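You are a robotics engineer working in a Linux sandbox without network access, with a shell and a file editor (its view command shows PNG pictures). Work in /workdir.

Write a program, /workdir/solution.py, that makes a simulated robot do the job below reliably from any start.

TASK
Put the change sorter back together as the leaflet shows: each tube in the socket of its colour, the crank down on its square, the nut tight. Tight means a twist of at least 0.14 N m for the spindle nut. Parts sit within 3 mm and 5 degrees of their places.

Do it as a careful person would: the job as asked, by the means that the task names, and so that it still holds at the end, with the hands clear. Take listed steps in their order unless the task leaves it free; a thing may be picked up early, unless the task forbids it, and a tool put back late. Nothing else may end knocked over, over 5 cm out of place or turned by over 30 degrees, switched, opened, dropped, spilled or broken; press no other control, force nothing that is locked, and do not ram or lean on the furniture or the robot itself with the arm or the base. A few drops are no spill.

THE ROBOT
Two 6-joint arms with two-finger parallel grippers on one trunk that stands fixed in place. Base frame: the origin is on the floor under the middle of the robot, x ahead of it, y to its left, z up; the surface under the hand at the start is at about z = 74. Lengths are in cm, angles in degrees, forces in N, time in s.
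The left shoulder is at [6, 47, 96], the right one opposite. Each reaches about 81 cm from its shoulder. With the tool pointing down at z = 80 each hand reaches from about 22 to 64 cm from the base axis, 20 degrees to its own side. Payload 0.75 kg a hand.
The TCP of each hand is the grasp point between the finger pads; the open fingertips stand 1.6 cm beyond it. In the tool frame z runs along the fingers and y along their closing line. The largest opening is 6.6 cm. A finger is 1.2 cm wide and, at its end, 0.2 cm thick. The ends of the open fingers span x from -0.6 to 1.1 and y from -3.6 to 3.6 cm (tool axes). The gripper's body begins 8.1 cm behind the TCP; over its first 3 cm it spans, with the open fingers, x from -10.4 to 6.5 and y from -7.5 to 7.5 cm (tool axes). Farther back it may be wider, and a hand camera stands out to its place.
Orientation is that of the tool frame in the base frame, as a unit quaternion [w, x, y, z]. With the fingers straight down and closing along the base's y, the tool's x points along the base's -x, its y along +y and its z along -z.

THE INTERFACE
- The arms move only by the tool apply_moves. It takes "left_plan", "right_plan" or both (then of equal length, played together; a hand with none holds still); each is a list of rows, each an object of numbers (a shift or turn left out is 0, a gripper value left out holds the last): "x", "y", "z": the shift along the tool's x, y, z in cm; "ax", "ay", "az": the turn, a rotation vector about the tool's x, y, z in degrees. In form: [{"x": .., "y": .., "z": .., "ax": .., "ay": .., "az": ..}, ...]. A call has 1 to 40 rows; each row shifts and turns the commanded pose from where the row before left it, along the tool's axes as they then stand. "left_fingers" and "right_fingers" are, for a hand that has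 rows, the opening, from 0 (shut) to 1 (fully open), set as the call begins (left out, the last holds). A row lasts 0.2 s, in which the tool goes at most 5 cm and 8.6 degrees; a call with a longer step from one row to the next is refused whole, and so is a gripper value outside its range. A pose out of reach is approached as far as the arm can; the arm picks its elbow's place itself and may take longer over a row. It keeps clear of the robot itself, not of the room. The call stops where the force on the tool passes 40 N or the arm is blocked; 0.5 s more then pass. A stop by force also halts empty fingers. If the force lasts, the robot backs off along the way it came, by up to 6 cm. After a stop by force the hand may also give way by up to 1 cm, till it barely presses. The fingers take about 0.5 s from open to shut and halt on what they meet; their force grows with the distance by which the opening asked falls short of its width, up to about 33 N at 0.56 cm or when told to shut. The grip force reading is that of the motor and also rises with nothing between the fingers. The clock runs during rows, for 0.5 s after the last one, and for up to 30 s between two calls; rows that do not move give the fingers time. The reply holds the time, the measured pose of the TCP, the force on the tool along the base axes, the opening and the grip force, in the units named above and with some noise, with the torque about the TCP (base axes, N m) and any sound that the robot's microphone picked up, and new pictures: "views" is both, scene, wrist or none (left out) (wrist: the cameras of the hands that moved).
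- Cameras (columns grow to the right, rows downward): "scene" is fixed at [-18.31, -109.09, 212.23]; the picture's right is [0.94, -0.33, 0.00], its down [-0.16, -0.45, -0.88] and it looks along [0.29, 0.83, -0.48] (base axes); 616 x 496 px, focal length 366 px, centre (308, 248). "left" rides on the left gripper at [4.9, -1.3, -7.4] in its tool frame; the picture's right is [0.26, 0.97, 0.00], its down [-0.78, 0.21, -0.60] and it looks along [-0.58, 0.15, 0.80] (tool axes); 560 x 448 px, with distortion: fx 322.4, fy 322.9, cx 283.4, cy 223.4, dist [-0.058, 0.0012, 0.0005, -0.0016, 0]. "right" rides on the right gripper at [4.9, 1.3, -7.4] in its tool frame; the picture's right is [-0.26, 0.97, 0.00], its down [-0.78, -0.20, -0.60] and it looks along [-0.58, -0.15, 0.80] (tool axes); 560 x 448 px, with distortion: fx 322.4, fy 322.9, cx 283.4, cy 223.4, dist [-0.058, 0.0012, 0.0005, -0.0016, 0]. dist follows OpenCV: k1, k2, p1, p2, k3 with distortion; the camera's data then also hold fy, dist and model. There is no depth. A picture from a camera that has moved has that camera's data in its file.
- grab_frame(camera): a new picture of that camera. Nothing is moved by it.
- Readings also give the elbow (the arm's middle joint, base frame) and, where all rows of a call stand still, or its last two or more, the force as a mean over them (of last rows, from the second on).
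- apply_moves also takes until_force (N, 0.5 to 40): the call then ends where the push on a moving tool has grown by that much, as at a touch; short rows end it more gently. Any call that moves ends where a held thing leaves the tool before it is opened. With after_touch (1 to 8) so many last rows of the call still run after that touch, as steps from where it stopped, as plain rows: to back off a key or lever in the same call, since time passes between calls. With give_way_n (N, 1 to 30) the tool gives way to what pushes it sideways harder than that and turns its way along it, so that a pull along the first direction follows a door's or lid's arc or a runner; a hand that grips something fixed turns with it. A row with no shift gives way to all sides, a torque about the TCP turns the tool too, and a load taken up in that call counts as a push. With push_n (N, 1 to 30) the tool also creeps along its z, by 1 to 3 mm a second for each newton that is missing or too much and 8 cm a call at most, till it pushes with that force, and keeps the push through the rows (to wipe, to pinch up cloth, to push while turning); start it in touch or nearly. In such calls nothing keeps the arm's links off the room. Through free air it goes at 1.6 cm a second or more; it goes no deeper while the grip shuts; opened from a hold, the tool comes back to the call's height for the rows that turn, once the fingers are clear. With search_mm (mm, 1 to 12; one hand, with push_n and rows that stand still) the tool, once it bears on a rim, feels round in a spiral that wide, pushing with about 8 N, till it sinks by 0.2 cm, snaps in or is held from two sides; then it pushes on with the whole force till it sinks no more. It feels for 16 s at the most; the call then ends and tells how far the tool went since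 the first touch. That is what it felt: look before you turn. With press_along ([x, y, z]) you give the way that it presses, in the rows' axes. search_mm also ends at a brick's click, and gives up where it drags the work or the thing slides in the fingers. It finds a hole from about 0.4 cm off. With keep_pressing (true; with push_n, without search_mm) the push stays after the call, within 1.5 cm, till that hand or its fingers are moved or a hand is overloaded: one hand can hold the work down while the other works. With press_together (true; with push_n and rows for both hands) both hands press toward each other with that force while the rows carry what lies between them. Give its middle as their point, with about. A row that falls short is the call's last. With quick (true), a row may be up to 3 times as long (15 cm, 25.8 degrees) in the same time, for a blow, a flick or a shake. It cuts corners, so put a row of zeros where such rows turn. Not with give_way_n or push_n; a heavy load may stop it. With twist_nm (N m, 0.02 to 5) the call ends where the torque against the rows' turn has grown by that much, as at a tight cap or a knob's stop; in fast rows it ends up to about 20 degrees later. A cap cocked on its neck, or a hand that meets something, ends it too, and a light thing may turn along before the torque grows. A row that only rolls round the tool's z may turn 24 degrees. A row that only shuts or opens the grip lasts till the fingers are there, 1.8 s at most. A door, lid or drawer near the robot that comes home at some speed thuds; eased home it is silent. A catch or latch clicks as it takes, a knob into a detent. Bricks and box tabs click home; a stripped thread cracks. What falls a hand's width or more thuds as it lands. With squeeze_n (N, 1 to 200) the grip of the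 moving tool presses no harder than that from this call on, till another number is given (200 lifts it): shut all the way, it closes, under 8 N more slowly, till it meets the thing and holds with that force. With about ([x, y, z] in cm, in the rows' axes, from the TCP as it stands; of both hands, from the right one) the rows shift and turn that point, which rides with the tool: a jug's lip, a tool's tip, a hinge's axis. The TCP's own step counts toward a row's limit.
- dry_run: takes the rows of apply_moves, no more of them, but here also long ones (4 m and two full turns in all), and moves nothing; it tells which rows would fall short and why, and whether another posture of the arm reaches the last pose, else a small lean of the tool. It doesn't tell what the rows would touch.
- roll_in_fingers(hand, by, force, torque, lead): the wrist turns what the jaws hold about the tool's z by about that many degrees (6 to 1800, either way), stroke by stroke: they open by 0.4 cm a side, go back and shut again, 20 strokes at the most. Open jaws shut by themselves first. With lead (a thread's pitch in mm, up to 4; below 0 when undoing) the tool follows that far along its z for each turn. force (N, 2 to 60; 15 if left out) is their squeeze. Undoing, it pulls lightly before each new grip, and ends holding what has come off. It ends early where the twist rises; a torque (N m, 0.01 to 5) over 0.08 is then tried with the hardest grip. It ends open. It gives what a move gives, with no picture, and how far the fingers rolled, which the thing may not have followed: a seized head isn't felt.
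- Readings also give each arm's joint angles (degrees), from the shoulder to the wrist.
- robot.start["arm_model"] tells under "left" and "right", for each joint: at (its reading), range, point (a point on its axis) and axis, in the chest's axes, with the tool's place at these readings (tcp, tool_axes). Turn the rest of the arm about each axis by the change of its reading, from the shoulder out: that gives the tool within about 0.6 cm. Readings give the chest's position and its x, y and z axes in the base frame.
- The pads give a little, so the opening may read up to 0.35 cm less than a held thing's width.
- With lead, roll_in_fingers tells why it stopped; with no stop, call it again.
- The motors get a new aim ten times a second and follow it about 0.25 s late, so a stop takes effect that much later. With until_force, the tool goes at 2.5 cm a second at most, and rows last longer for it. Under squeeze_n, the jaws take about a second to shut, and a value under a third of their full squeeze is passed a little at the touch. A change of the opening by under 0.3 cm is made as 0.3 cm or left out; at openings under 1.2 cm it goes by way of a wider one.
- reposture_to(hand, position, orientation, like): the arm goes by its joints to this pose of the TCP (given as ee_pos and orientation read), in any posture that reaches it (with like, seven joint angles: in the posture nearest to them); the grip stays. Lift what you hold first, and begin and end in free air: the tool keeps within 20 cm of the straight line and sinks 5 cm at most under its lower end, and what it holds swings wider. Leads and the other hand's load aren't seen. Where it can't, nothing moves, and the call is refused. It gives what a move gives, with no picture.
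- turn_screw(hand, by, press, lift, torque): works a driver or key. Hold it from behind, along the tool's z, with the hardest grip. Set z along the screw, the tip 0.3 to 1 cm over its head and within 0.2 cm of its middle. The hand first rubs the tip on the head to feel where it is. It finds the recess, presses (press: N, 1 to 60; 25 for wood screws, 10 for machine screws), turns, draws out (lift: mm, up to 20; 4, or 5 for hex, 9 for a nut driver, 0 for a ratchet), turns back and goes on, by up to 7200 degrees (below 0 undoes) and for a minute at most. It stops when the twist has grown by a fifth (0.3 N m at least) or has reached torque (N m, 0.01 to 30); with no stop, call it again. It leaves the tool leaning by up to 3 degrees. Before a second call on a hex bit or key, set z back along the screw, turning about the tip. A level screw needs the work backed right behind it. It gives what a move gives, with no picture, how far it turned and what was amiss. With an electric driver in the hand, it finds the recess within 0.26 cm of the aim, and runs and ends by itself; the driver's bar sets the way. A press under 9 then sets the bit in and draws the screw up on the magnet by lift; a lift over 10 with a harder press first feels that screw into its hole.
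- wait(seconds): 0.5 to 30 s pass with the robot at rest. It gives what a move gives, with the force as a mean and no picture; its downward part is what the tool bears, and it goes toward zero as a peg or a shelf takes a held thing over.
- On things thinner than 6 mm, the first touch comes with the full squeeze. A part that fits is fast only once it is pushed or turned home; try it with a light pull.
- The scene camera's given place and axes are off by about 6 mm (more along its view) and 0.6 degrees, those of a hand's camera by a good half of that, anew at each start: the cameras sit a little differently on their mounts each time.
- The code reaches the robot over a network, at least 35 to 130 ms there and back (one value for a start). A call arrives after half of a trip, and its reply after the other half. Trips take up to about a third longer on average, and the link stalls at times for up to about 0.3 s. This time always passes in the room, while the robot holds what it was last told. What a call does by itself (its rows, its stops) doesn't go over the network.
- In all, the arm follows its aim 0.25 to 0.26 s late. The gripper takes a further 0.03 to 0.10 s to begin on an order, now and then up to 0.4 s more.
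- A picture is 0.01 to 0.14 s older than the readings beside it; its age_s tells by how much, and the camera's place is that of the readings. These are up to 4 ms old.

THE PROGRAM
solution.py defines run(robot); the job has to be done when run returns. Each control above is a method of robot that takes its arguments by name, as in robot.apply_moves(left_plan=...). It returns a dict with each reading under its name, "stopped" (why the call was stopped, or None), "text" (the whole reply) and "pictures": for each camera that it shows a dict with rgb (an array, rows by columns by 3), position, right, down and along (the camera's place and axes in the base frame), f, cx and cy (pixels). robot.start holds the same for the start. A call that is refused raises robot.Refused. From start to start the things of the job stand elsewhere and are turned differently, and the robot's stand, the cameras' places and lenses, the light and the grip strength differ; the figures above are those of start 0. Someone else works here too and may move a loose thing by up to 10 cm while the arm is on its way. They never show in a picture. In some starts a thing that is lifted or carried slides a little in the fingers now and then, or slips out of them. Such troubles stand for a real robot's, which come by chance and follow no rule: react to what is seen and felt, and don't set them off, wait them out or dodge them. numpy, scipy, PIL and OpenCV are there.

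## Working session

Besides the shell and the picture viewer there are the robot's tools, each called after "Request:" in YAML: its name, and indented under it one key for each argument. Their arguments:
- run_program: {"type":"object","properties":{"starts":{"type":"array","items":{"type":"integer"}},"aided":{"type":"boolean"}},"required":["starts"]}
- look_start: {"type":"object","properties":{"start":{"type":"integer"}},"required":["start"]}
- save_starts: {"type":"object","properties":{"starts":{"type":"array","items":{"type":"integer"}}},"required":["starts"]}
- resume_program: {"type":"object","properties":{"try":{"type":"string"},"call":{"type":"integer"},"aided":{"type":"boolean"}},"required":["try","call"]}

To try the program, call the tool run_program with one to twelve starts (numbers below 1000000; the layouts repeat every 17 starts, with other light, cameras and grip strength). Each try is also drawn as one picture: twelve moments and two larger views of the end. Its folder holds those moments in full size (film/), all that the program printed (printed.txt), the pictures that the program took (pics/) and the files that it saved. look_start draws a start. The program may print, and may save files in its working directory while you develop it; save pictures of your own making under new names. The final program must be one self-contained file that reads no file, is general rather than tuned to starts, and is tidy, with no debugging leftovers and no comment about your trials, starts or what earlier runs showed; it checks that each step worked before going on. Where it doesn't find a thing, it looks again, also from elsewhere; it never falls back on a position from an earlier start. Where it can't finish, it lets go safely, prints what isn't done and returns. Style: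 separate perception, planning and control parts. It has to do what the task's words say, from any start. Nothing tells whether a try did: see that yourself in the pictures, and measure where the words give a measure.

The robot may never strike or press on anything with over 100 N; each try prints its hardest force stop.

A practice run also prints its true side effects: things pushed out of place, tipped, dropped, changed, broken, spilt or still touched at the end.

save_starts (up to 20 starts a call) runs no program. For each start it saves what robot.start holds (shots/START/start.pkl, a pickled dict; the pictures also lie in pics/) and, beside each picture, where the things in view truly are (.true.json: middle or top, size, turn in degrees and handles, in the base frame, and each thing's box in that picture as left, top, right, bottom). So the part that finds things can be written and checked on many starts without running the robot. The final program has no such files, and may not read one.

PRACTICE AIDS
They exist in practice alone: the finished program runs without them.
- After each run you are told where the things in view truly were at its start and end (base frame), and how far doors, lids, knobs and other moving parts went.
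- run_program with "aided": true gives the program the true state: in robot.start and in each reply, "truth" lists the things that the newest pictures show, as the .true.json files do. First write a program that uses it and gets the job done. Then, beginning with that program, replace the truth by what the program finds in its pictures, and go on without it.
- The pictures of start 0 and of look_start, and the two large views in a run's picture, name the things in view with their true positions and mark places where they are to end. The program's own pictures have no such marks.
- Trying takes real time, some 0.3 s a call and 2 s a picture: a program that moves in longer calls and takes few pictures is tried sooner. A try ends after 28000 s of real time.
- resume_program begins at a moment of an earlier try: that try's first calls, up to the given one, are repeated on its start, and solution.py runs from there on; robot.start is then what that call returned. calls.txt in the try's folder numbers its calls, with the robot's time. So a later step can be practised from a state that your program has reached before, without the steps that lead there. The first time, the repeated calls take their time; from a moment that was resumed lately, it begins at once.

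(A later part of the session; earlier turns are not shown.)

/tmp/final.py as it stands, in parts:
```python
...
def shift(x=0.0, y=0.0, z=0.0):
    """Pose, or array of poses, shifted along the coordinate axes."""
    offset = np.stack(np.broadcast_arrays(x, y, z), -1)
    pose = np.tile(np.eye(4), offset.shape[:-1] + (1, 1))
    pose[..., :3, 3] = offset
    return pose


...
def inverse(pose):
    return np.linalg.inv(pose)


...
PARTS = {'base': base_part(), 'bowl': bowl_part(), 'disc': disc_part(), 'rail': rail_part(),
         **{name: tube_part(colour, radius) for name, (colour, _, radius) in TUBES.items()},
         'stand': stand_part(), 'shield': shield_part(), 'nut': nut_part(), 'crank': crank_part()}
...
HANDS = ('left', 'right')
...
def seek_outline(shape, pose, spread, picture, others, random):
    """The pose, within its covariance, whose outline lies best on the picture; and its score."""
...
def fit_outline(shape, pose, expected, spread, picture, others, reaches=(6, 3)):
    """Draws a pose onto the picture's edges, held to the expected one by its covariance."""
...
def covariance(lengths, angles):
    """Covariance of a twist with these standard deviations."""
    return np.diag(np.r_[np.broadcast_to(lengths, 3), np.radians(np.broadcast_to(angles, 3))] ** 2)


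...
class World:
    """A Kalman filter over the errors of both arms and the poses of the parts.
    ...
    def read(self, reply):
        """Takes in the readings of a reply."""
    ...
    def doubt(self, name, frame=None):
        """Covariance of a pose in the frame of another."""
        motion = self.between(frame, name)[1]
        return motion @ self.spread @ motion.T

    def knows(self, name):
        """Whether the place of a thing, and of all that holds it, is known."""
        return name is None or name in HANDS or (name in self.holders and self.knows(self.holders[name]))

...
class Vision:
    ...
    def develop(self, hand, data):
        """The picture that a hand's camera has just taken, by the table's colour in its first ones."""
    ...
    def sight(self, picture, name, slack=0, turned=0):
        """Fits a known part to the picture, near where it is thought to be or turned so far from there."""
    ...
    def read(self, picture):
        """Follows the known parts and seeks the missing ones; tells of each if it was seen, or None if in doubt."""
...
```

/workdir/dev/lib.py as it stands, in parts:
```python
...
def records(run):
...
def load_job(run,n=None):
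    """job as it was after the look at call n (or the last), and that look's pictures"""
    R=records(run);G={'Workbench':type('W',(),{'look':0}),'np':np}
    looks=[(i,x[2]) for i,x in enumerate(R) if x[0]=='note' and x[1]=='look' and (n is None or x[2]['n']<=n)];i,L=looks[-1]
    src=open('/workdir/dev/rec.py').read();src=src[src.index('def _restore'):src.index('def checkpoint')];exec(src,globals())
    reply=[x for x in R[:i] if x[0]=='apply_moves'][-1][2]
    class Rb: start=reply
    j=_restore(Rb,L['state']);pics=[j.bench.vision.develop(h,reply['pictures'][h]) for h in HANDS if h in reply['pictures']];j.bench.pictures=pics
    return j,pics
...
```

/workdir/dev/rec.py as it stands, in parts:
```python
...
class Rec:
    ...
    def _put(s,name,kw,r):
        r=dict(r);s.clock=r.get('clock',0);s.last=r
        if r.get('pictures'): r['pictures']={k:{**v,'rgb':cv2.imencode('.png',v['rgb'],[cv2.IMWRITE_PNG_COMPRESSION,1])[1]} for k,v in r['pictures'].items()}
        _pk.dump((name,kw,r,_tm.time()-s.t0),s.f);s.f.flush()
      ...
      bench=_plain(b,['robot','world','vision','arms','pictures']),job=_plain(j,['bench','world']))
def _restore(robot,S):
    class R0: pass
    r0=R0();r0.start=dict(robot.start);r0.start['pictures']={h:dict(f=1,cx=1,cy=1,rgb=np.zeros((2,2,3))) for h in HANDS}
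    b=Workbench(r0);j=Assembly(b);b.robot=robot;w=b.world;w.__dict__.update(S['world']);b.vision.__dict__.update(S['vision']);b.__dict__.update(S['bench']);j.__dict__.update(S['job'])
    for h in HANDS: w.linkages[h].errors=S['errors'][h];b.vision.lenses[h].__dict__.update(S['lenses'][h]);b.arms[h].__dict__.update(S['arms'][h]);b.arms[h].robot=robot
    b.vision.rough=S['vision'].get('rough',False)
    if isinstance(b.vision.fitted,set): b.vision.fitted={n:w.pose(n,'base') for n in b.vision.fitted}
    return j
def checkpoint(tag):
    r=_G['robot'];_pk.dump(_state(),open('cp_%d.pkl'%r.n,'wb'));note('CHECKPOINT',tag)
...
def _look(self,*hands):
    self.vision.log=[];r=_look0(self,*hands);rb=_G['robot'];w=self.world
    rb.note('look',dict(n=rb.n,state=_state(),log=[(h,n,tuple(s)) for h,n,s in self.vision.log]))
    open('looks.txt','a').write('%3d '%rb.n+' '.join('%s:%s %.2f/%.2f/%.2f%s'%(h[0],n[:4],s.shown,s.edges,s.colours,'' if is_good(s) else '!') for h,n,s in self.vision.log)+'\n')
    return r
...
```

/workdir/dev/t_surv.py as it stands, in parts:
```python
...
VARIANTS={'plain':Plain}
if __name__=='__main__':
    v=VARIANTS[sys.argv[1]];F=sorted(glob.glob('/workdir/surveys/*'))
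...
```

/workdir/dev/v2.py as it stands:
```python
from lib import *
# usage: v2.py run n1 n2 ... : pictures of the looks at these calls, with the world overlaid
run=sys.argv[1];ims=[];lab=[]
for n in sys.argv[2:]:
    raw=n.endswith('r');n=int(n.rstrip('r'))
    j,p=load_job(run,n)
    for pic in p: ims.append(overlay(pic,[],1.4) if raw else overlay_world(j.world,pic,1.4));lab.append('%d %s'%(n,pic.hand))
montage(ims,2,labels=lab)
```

View /workdir/v/a.png

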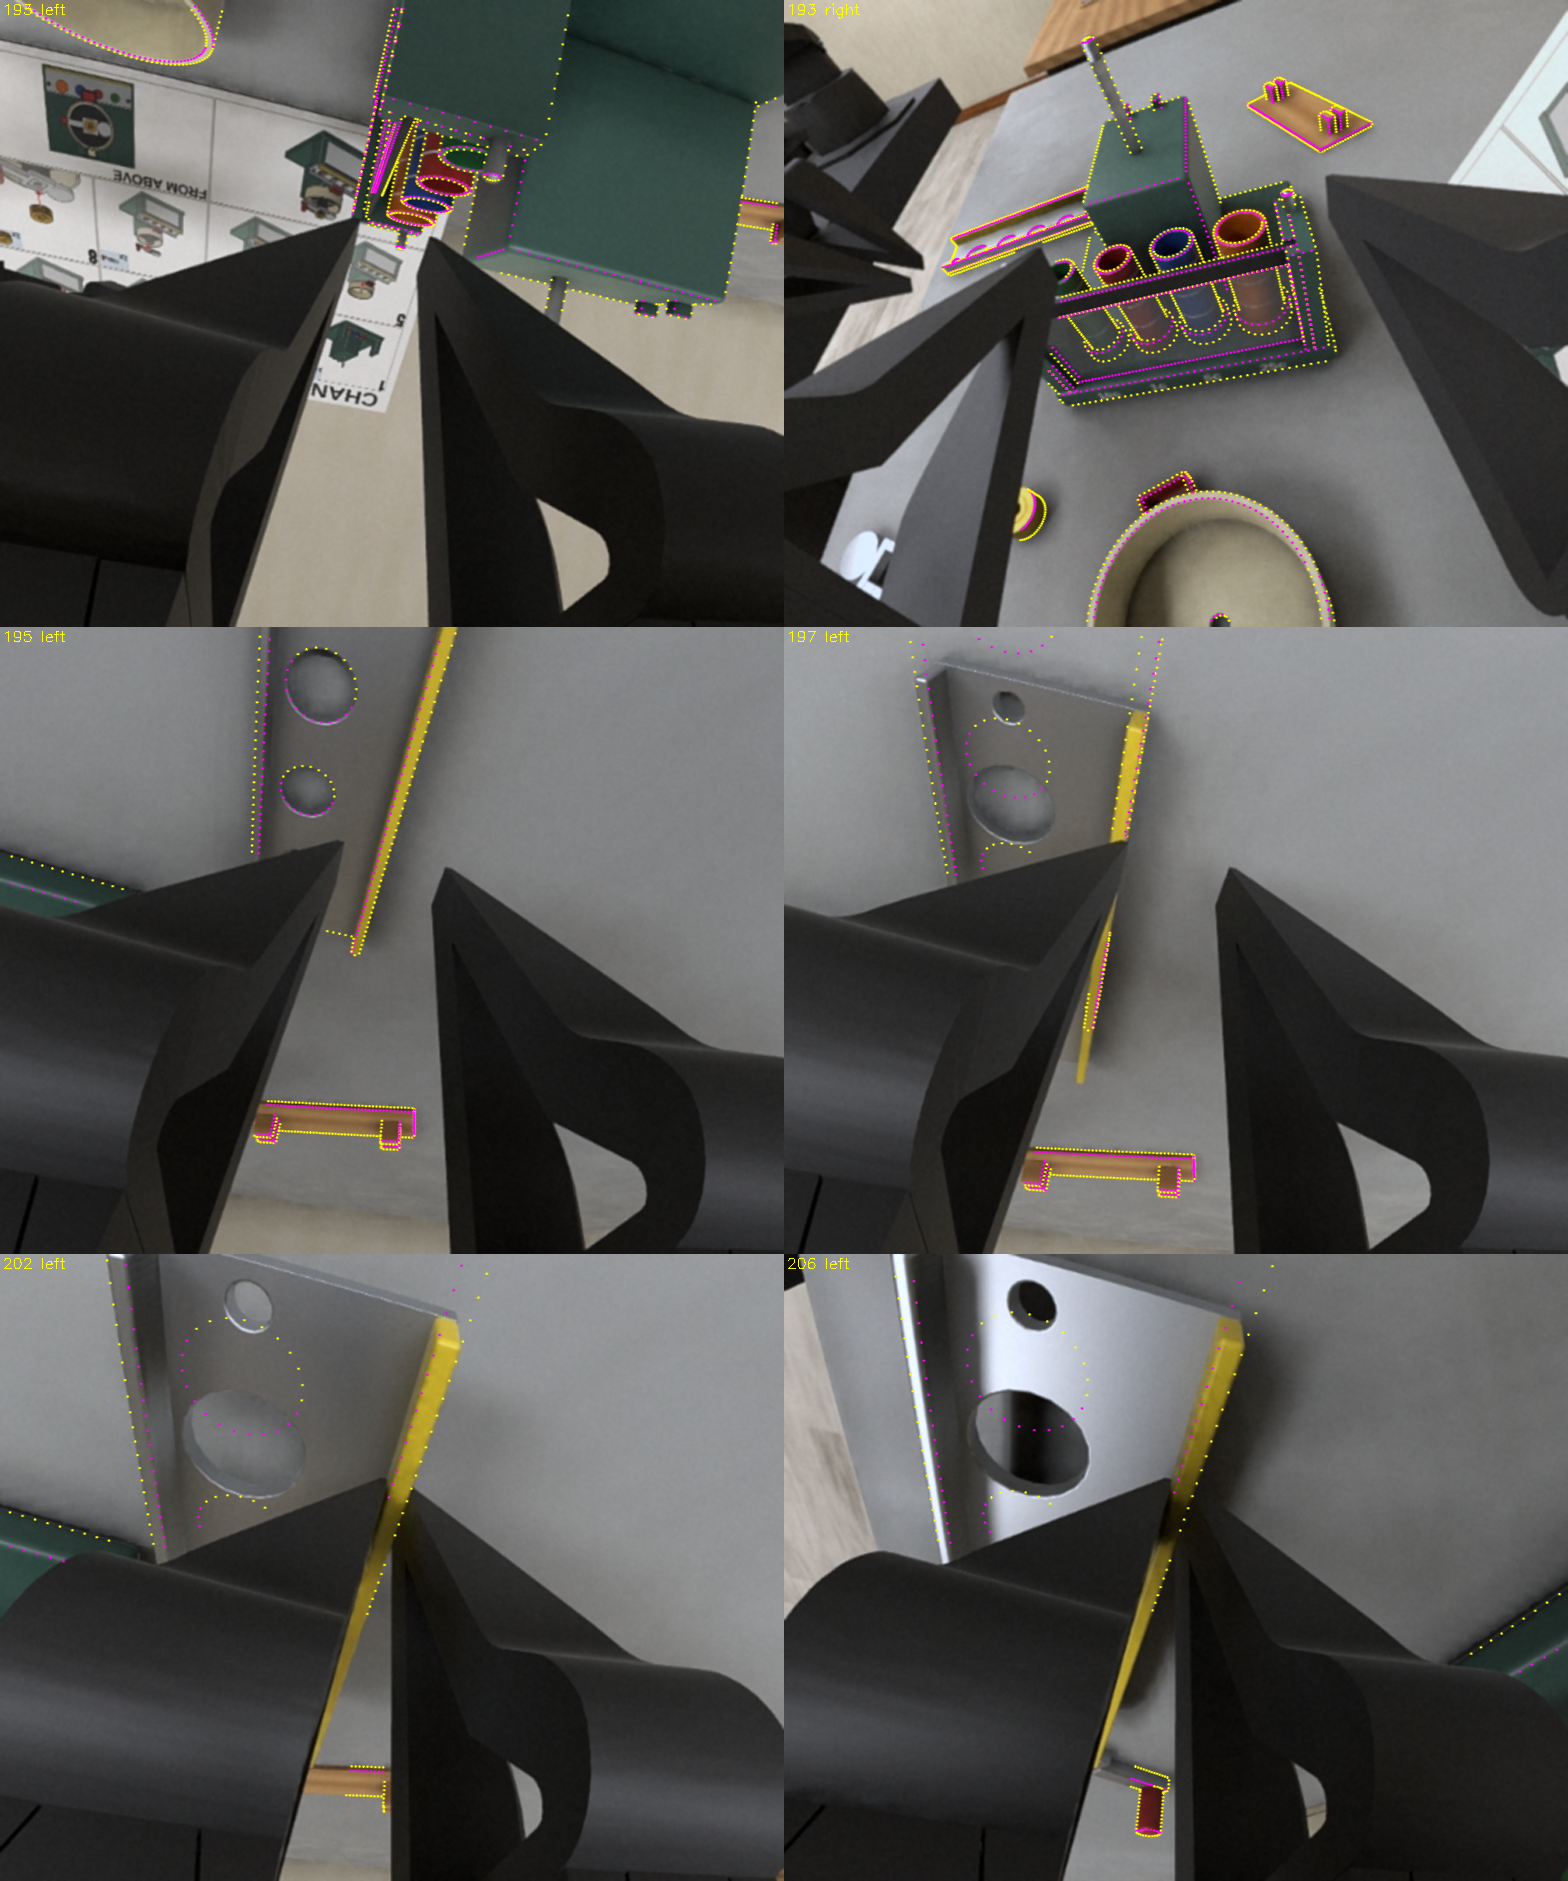

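```bash
cd /workdir; cp -r src src_old13; cat > dev/t_slide.py <<'EOF'
from lib import *
def looks(run):
    R=records(run);src=open('/workdir/dev/rec.py').read();src=src[src.index('def _restore'):src.index('def checkpoint')];exec(src,globals())
    reply=None
    for x in R:
        if x[0]=='apply_moves': reply=x[2]
        if x[0]=='note' and x[1]=='look':
            yield x[2],reply
def job(L,reply):
    class Rb: start=reply
    j=_restore(Rb,L['state']);return j,[j.bench.vision.develop(h,reply['pictures'][h]) for h in HANDS if h in reply['pictures']]
def sight_at(v,picture,name,move,slack):
    camera, shape = picture.hand + ' camera', PARTS[name].shape
    expected = v.world.pose(name, camera) @ move
    spread = v.world.doubt(name, camera) + 4 * World.MODEL_ERROR + slack
    others = v.others(picture, name, expected)
    pose, score = seek_outline(shape, expected, spread, picture, others, v.random)
    return fit_outline(shape, pose, expected, spread, picture, others) if np.isfinite(score) else None
if __name__=='__main__':
    run,name,a,b=sys.argv[1],sys.argv[2],int(sys.argv[3]),int(sys.argv[4])
    for L,reply in looks(run):
        if a<=L['n']<=b:
            j,pics=job(L,reply);v=j.bench.vision
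            for p in pics:
                if not j.world.knows(name): continue
                t=time.time();s0=v.sight(p,name)
                if not s0: continue
                out=[]
                for dx in np.arange(-9,9.1,1.5):
                    s=sight_at(v,p,name,shift(dx),covariance((0.6,0.15,0.05),(0.3,1,2)))
                    if s: out.append((s.edges*s.colours,(inverse(s0.pose)@s.pose)[0,3],s.shown,s.edges,s.colours))
                out.sort(reverse=True)
                print(L['n'],p.hand,'%.2f/%.2f/%.2f'%(s0.shown,s0.edges,s0.colours),' | '.join('%.1f: %.2f/%.2f/%.2f'%o[1:] for o in out[:4]),'%.2fs'%(time.time()-t))
EOF
cd dev; python3 t_slide.py 059_start409 rail 179 240
```

```text
179 right 0.85/0.61/0.91 -0.2: 0.83/0.62/0.94 | -0.1: 0.85/0.62/0.93 | 0.1: 0.87/0.62/0.93 | -2.5: 0.74/0.59/0.91 0.30s
181 right 0.85/0.62/0.89 -0.2: 0.83/0.63/0.94 | -0.1: 0.85/0.63/0.91 | -0.0: 0.86/0.63/0.91 | -2.5: 0.74/0.61/0.93 0.30s
185 right 0.63/0.66/0.60 -0.1: 0.63/0.66/0.60 | -0.7: 0.62/0.64/0.60 | -2.6: 0.54/0.62/0.60 | -4.1: 0.49/0.62/0.60 0.24s
187 right 0.26/0.55/0.97 -7.3: 0.27/0.60/0.97 | -5.8: 0.27/0.60/0.94 | -3.1: 0.26/0.59/0.96 | 0.3: 0.27/0.59/0.95 0.24s
189 right 0.40/0.59/0.97 -5.9: 0.40/0.62/0.97 | -1.4: 0.40/0.62/0.97 | -2.8: 0.41/0.61/0.97 | -7.2: 0.40/0.62/0.96 0.23s
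193 right 0.85/0.63/0.97 -0.1: 0.85/0.65/0.97 | -0.3: 0.84/0.65/0.97 | -0.0: 0.87/0.64/0.97 | -2.5: 0.75/0.63/0.96 0.30s
195 left 0.48/0.68/1.00 -0.0: 0.48/0.69/1.00 | 0.0: 0.48/0.69/1.00 | 3.6: 0.41/0.63/1.00 | 3.6: 0.41/0.63/1.00 0.22s
197 left 0.43/0.58/0.84 -5.3: 0.59/0.73/1.00 | -5.3: 0.59/0.73/1.00 | -3.4: 0.51/0.65/0.88 | -7.2: 0.55/0.63/0.90 0.24s
202 left 0.27/0.53/0.86 -5.4: 0.32/0.61/1.00 | -5.4: 0.32/0.61/1.00 | -1.6: 0.27/0.56/0.88 | 2.5: 0.26/0.57/0.83 0.21s
204 left 0.27/0.57/0.71 -5.5: 0.32/0.66/0.88 | -5.5: 0.32/0.66/0.88 | 2.4: 0.26/0.67/0.72 | -1.4: 0.27/0.64/0.75 0.23s
206 left 0.27/0.57/0.72 -5.5: 0.32/0.69/0.88 | -5.5: 0.33/0.60/0.91 | -1.4: 0.27/0.65/0.74 | 2.4: 0.26/0.64/0.72 0.22s
210 left 0.49/0.67/0.98 -5.4: 0.60/0.82/1.00 | -5.4: 0.60/0.82/1.00 | -5.4: 0.60/0.82/1.00 | -1.6: 0.52/0.73/0.98 0.24s
213 right 0.51/0.51/0.62 -5.4: 0.44/0.79/1.00 | -5.4: 0.44/0.79/1.00 | -5.4: 0.44/0.79/1.00 | -9.1: 0.39/0.59/1.00 0.25s
215 right 0.45/0.51/0.62 -5.4: 0.39/0.78/1.00 | -5.4: 0.39/0.77/1.00 | -7.5: 0.37/0.62/1.00 | -9.1: 0.36/0.61/1.00 0.25s
221 right 0.24/0.50/0.87 -5.4: 0.25/0.61/0.88 | -5.4: 0.25/0.61/0.87 | -1.8: 0.24/0.54/0.89 | 1.7: 0.23/0.54/0.90 0.22s
224 left 0.88/0.29/0.00 8.7: 0.94/0.31/0.00 | 7.1: 0.92/0.32/0.00 | 6.0: 0.91/0.32/0.00 | 4.3: 0.90/0.32/0.00 0.27s
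224 right 0.23/0.55/0.89 -1.9: 0.24/0.63/0.86 | -5.6: 0.25/0.62/0.87 | -4.8: 0.24/0.58/0.89 | -9.3: 0.26/0.57/0.90 0.21s
226 left 0.90/0.33/0.12 -5.4: 0.92/0.49/0.96 | -5.4: 0.92/0.49/0.95 | -8.6: 0.85/0.46/0.84 | -7.4: 0.92/0.46/0.84 0.28s
226 right 0.23/0.57/0.89 -5.6: 0.25/0.66/0.89 | -1.9: 0.24/0.65/0.89 | 1.6: 0.22/0.63/0.90 | -9.3: 0.26/0.62/0.90 0.21s
230 left 0.59/0.46/0.62 -5.4: 0.76/0.56/0.91 | -5.4: 0.76/0.55/0.91 | -3.3: 0.66/0.51/0.80 | -7.2: 0.80/0.48/0.81 0.28s
230 right 0.26/0.46/0.95 -5.2: 0.28/0.55/0.96 | -5.2: 0.28/0.53/0.98 | -1.7: 0.27/0.51/0.99 | -9.1: 0.30/0.47/1.00 0.21s
232 left 0.88/0.37/0.53 -5.4: 0.92/0.48/0.85 | -6.2: 0.96/0.45/0.81 | -6.2: 0.96/0.45/0.81 | -9.0: 0.83/0.43/0.73 0.29s
232 right 0.25/0.44/1.00 -1.7: 0.27/0.51/1.00 | -5.3: 0.28/0.50/0.98 | -5.2: 0.28/0.50/0.96 | -0.0: 0.25/0.45/1.00 0.21s
236 left 0.71/0.38/0.63 -5.5: 0.80/0.50/0.94 | -4.7: 0.77/0.47/0.87 | -7.1: 0.83/0.44/0.85 | -1.9: 0.73/0.45/0.81 0.27s
236 right 0.27/0.46/0.94 -5.3: 0.28/0.52/0.95 | -1.7: 0.26/0.53/0.90 | -5.3: 0.29/0.52/0.90 | -9.1: 0.32/0.48/0.94 0.20s
238 left 0.90/0.39/0.59 -5.4: 0.93/0.47/0.89 | -5.4: 0.93/0.46/0.89 | -7.2: 0.92/0.43/0.78 | -3.0: 0.91/0.43/0.76 0.28s
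238 right 0.27/0.42/0.93 -5.4: 0.29/0.49/0.90 | -1.7: 0.26/0.48/0.93 | -7.5: 0.30/0.44/0.95 | -3.7: 0.30/0.44/0.90 0.20s
```

```bash
cd /workdir; for s in 402 403 406; do echo == $s; grep -v -E "aimed|lower|station|CHECKPOINT hover" runs/059_start$s/log.txt | grep -n -B4 -A6 -E "trouble|lose" | cut -c1-170 | head -70; done
```

```text
== 402
3- 17   40 facing [54.25  2.58] -104.87 1.06
4- 17   40 facing [54.25  2.58] -104.87 1.06
5- 17   40 pick quarter tube left 5.52 lean 30 tip 0 base
6- 24   67 grip quarter tube 2.76 2.91 [0.06 0.00 -0.07 | -0.0 -0.1 0.0]
7: 32   91 trouble the base is not where it was
8: 34   93 lose base
9- 37  108 facing [53.68 -4.28] -106.28 1.21
10- 46  131 landed quarter tube 0 [0.19 0.04 0.17 | 0.0 2.1 -0.2] -0.86 True
11- 47  134 home quarter tube [0.20 0.08 0.21 | -0.1 -0.7 -0.1]
12- 50  138 released quarter tube True [-0.02 0.04 -0.00 | -0.0 -0.3 0.0] True
13- 50  138 CHECKPOINT done quarter tube
14- 50  138 facing [53.59 -4.27] -106.40 1.23
--
33-117  293 released penny tube True [0.07 -0.01 0.08 | 0.0 0.4 0.0] True
34-117  293 CHECKPOINT done penny tube
35-117  293 pick shield left 17.65 lean 25 tip 42 base
36-126  313 grip shield 0.00 0.40 [-0.16 -0.00 0.26 | -0.0 -0.1 0.0]
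37:126  313 trouble the fingers missed the shield
38-128  314 pick shield left 17.49 lean 25 tip 42 base
39-137  329 grip shield 0.00 0.40 [-0.20 0.00 0.14 | -0.0 -0.1 -0.0]
40:137  329 trouble the fingers missed the shield
41-139  331 pick shield left 17.13 lean 25 tip 42 base
42:143  337 trouble the shield is not where it was
43-147  343 pick shield left 10.42 lean 30 tip 18 base
44:149  347 trouble the shield has been moved
45-151  349 pick shield left 12.98 lean 30 tip 30 base
46-160  363 grip shield 0.32 0.40 [-0.04 0.00 0.10 | -0.0 0.0 -0.0]
47-172  396 landed shield 0 [-0.09 -0.08 7.17 | -0.3 0.3 -0.1] -0.60 True
48-177  405 home shield [-0.12 -0.11 1.29 | -0.2 0.4 0.1]
49-180  410 released shield True [-0.01 0.56 0.03 | 5.3 0.0 -0.3] True
50-180  410 CHECKPOINT done shield
== 403
44-176  370 landed rail 4 [-0.02 -0.39 1.12 | -0.2 0.1 1.0] -0.14 False
45-181  378 landed rail 5 [-0.20 0.08 1.06 | 0.4 0.5 2.1] -0.20 False
46-187  387 landed rail 6 [-0.03 -0.16 1.13 | 0.2 0.2 -0.9] -0.13 False
47-192  395 landed rail 7 [0.24 -0.05 1.15 | 0.3 0.1 -0.5] -0.11 False
48:194  397 trouble in seat the rail does not go in
49:195  399 trouble the rail does not go in
50-204  412 landed rail 0 [-0.05 -0.01 0.62 | -0.1 -0.0 -0.0] -0.64 True
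51-205  414 home rail [-0.04 0.10 0.03 | 0.3 0.0 -0.1]
52-208  419 released rail True [-0.01 -0.01 0.08 | 0.3 0.2 0.2] True
53-208  419 CHECKPOINT done rail
54-208  419 pick bowl right 2.23 lean 10 tip 0 table
55-215  438 grip bowl 0.20 0.34 [-0.07 0.00 0.10 | -0.0 -0.0 0.0]
--
64-267  533 landed bowl 4 [-0.15 0.11 7.22 | 0.3 -0.6 0.8] -0.03 False
65-273  542 landed bowl 5 [0.05 0.33 7.23 | 0.3 -0.7 2.6] -0.02 False
66-279  551 landed bowl 6 [-0.03 0.05 7.23 | 0.3 0.1 1.7] -0.02 False
67-285  561 landed bowl 7 [0.12 0.25 7.22 | 0.4 -0.6 -2.1] -0.03 False
68:287  563 trouble in seat the bowl does not go in
69:288  565 trouble the bowl does not go in
70-298  580 landed bowl 0 [0.15 -0.16 6.40 | -0.6 -0.0 0.2] -0.85 True
71-305  592 landed bowl 0 [0.13 -0.12 0.09 | -0.2 -0.4 -0.2] -0.60 True
72-306  594 home bowl [0.07 -0.03 0.05 | -0.0 0.0 0.1]
73-309  598 released bowl True [0.02 -0.05 0.03 | -0.2 -0.2 -0.8] True
74-309  598 CHECKPOINT done bowl
75-309  598 pick disc right 2.44 lean 25 tip 0 table
== 406
45-166  379 grip bowl 0.25 0.34 [-0.02 0.00 0.03 | -0.0 -0.1 -0.0]
46-174  400 home bowl [0.05 -0.23 0.19 | -0.4 -0.3 -0.4]
47-177  405 released bowl True [-0.04 -0.19 0.00 | -0.0 -0.0 0.0] True
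48-177  405 pick bowl left 2.55 lean 25 tip 0 base
49:180  421 trouble the bowl is not where it was
50-184  426 pick bowl left 2.54 lean 25 tip 0 base
51:186  430 trouble the bowl is not where it was
52:190  435 lose bowl
53-195  449 found bowl table [30.83 18.06 -0.01] z [ 0.01 -0.    1.  ] yaw 105.62 1.52
54-195  449 pick bowl left 2.69 lean 25 tip 0 base
55:197  481 trouble the bowl is not where it was
56-199  483 pick bowl left 2.70 lean 25 tip 0 base
57:201  487 trouble the bowl is not where it was
58:203  489 lose bowl
59-208  503 found bowl table [30.83 18.09 -0.03] z [0.01 0.   1.  ] yaw 105.42 1.69
60-208  503 pick bowl left 2.65 lean 25 tip 0 base
61:210  538 trouble the bowl is not where it was
62-212  540 pick bowl left 2.64 lean 25 tip 0 base
63:214  545 trouble the bowl is not where it was
64:216  546 lose bowl
65-221  561 found bowl table [30.82 18.06  0.06] z [0.01 0.   1.  ] yaw 105.51 1.55
66-221  561 pick bowl left 2.62 lean 25 tip 0 base
67-228  601 grip bowl 0.23 0.34 [-0.01 0.00 0.01 | -0.0 0.1 0.0]
68-238  627 landed bowl 0 [-0.08 0.15 7.20 | -1.4 -1.3 0.1] -0.05 False
69-243  634 landed bowl 1 [-0.06 0.16 7.21 | -0.2 -0.5 -0.3] -0.04 False
70-248  642 landed bowl 2 [-0.07 0.27 7.22 | -0.3 -0.5 0.2] -0.03 False
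```

```bash
cd /workdir; awk '$1>=117 && $1<=162' runs/059_start402/looks.txt | grep -o -E "^ *[0-9]+|.:(shie|stan) [^ ]+" | tr '\n' ' ' | sed 's/ \([0-9]\{3\}\) /\n\1 /g'; echo; awk '$1>=177 && $1<=228' runs/059_start406/looks.txt | grep -o -E "^ *[0-9]+|.:(bowl) [^ ]+" | tr '\n' ' ' | sed 's/ \([0-9]\{3\}\) /\n\1 /g'; python3 dev/v2.py 059_start402 119 121 130 132 143 145
```

```text
117 l:stan 0.80/0.62/0.83 l:shie 0.12/0.26/0.60!
119 l:stan 0.41/0.55/0.86 l:shie 0.70/0.61/0.78
121 l:stan 0.33/0.55/0.90 l:shie 0.66/0.64/0.80
130 l:stan 0.40/0.48/0.97 l:shie 0.66/0.64/0.88
132 l:stan 0.33/0.51/1.00 l:shie 0.69/0.71/0.88
141 l:stan 0.40/0.09/0.50! l:shie 0.66/0.83/1.00
143 l:stan 0.32/0.53/0.73 l:shie 0.74/0.17/0.48!
149 l:stan 0.49/0.56/0.87 l:shie 0.79/0.78/1.00
153 l:stan 0.45/0.48/0.76 l:shie 0.73/0.81/1.00
155 l:stan 0.33/0.45/0.79 l:shie 0.69/0.84/1.00
162 l:stan 0.48/0.56/0.93 l:shie 0.25/0.64/1.00 
177 r:bowl 0.61/0.69/0.72
180 l:bowl 0.44/0.55/0.32!
186 l:bowl 0.44/0.53/0.30!
193 195
197 l:bowl 0.45/0.55/0.29!
201 l:bowl 0.45/0.55/0.31!
206 208
210 l:bowl 0.46/0.55/0.31!
214 l:bowl 0.45/0.55/0.30!
219 221
223 l:bowl 0.44/0.56/0.35
225 l:bowl 0.35/0.42/0.44! 
```

View /workdir/v/a.png

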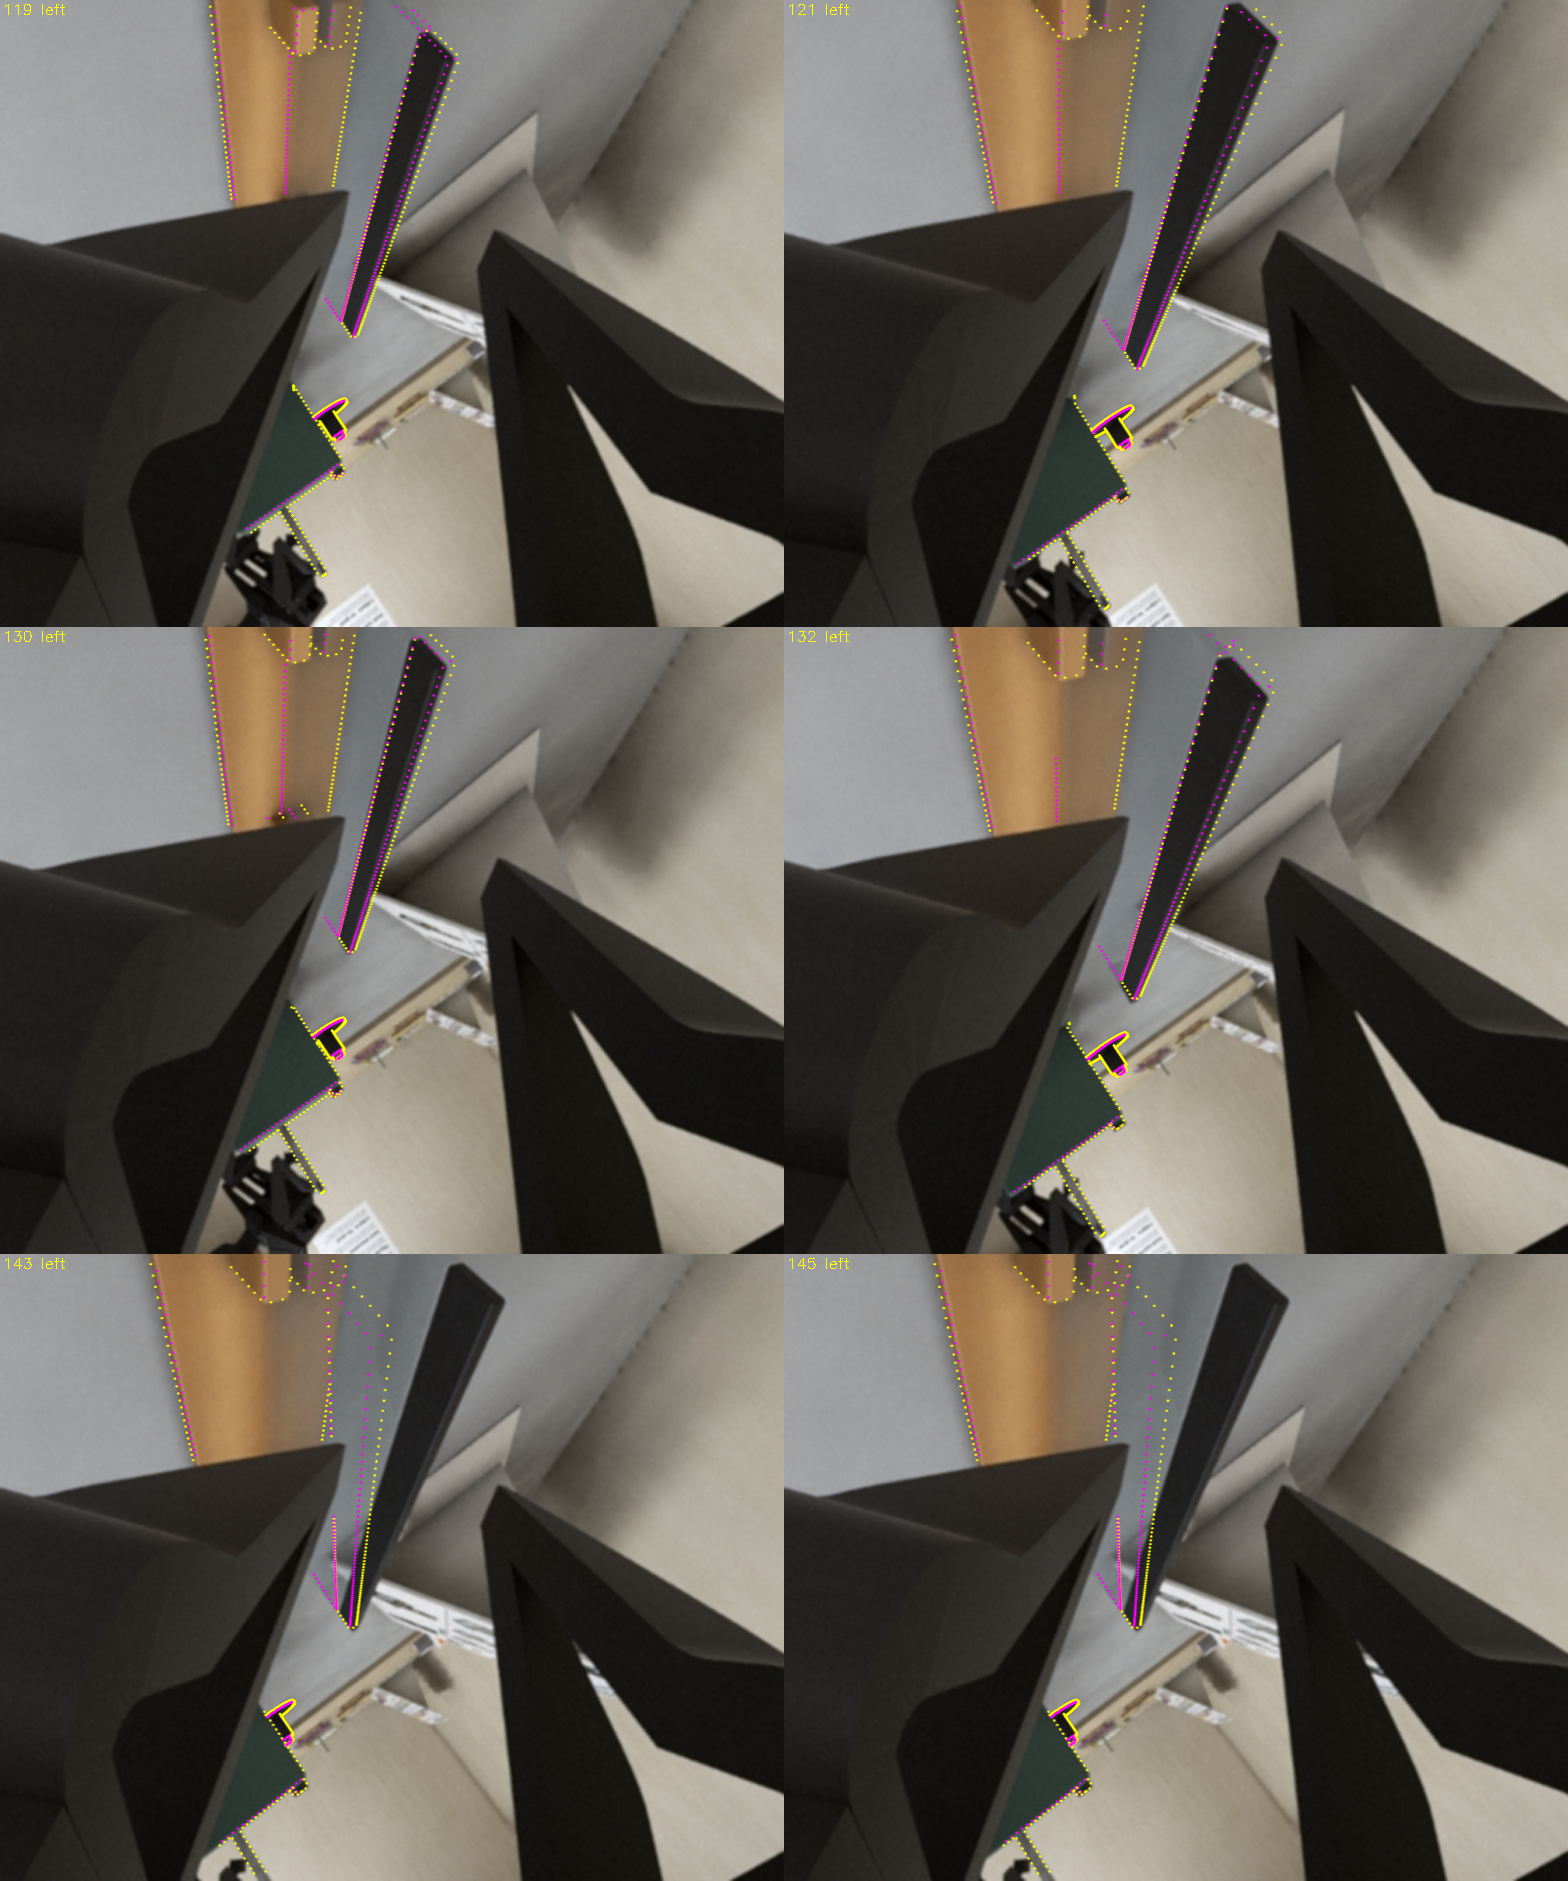

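```bash
cd /workdir; for f in runs/0[3-5][0-9]_*/log.txt; do grep -h -A1 -E "pick shield" $f | grep -v "^--" | tr '\n' ' ' | sed -E 's/ [0-9]+ +[0-9]+ pick/\npick/g; s/^ *[0-9]+ +[0-9]+ pick/pick/' | sed "s|^|$(basename $(dirname $f)) |"; echo; done | grep pick | awk '{t=$9<0?-$9:$9; if (t>=24) print}' | cut -c1-140 | sort -k9,9n | tail -50; python3 dev/v2.py 059_start406 177 180 223 225
```

```text
050_start110 pick shield right 19.46 lean 30 tip -48 base 135  351 trouble the shield has been moved
050_start110 pick shield right 19.46 lean 30 tip -48 base 156  411 trouble the shield has been moved
050_start110 pick shield right 19.47 lean 30 tip -48 base 152  401 grip shield 0.00 0.40 [-1.04 -0.00 0.66 | 0.0 -1.1 -0.0]
043_start341 pick shield left 22.57 lean 110 tip -30 base 198  494 grip shield 0.32 0.40 [0.15 -0.00 -0.03 | -0.0 0.3 0.0]
050_start110 pick shield left 23.29 lean 50 tip -30 base 113  255 grip shield 0.32 0.40 [-0.16 -0.00 0.03 | 0.0 -0.1 0.0]
057_start382 pick shield left 21.41 lean 55 tip -30 base 114  260 grip shield 0.30 0.40 [-0.16 0.00 -0.07 | -0.0 -0.2 -0.0] 
056_start365 pick shield left 21.28 lean 50 tip -24 base 116  289 grip shield 0.31 0.40 [-0.11 0.00 0.08 | 0.0 -0.1 -0.0] 
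035_start59 pick shield left 23.34 lean 50 tip 24 base 113  252 grip shield 0.78 0.40 [-0.02 -0.00 0.20 | -0.0 0.0 -0.0]
035_start59 pick shield left 23.40 lean 50 tip 24 base 125  270 grip shield 0.33 0.40 [-0.14 0.00 0.04 | -0.0 -0.2 0.0] 
037_start314 pick shield left 23.38 lean 50 tip 24 base 116  259 grip shield 0.31 0.40 [-0.36 -0.00 0.01 | -0.0 -0.2 0.0] 
041_start348 pick shield left 21.92 lean 50 tip 24 base 112  239 grip shield 0.30 0.40 [0.04 -0.00 0.19 | 0.0 0.0 -0.0] 
038_start331 pick shield left 23.14 lean 50 tip 30 base 114  249 grip shield 0.32 0.40 [-0.04 -0.00 0.07 | 0.0 -0.1 0.0] 
059_start402 pick shield left 12.98 lean 30 tip 30 base 160  363 grip shield 0.32 0.40 [-0.04 0.00 0.10 | -0.0 0.0 -0.0] 
031_start62 pick shield left 12.09 lean 10 tip 36 base 120  286 grip shield 0.31 0.40 [0.04 -0.00 -0.00 | 0.0 0.3 0.0] 
037_start317 pick shield left 13.78 lean 10 tip 36 base 117  268 grip shield 0.31 0.40 [0.01 0.00 -0.02 | -0.0 0.1 -0.0] 
041_start351 pick shield left 13.65 lean 20 tip 36 base 129  294 grip shield 0.32 0.40 [-0.02 -0.00 0.09 | 0.0 0.0 -0.0] 
041_start351 pick shield left 13.93 lean 10 tip 36 base 119  279 grip shield 0.86 0.40 [-0.12 -0.00 0.01 | 0.0 -0.2 0.0]
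050_start113 pick shield left 13.99 lean 10 tip 36 base 207  508 grip shield 0.65 0.40 [-0.03 -0.00 0.16 | 0.0 0.0 -0.0] 
056_start368 pick shield left 13.39 lean 10 tip 36 base 119  321 grip shield 0.30 0.40 [-0.17 0.00 -0.10 | -0.0 -0.2 0.0] 
057_start385 pick shield left 13.49 lean 10 tip 36 base 119  297 grip shield 0.30 0.40 [0.04 -0.00 -0.07 | 0.0 0.2 0.0] 
059_start402 pick shield left 17.13 lean 25 tip 42 base 143  337 trouble the shield is not where it was
059_start402 pick shield left 17.49 lean 25 tip 42 base 137  329 grip shield 0.00 0.40 [-0.20 0.00 0.14 | -0.0 -0.1 -0.0]
059_start402 pick shield left 17.65 lean 25 tip 42 base 126  313 grip shield 0.00 0.40 [-0.16 -0.00 0.26 | -0.0 -0.1 0.0]
050_start110 pick shield left 26.84 lean 35 tip 48 base 169  450 grip shield 0.34 0.40 [0.23 0.00 0.50 | -0.0 0.1 0.0]
```

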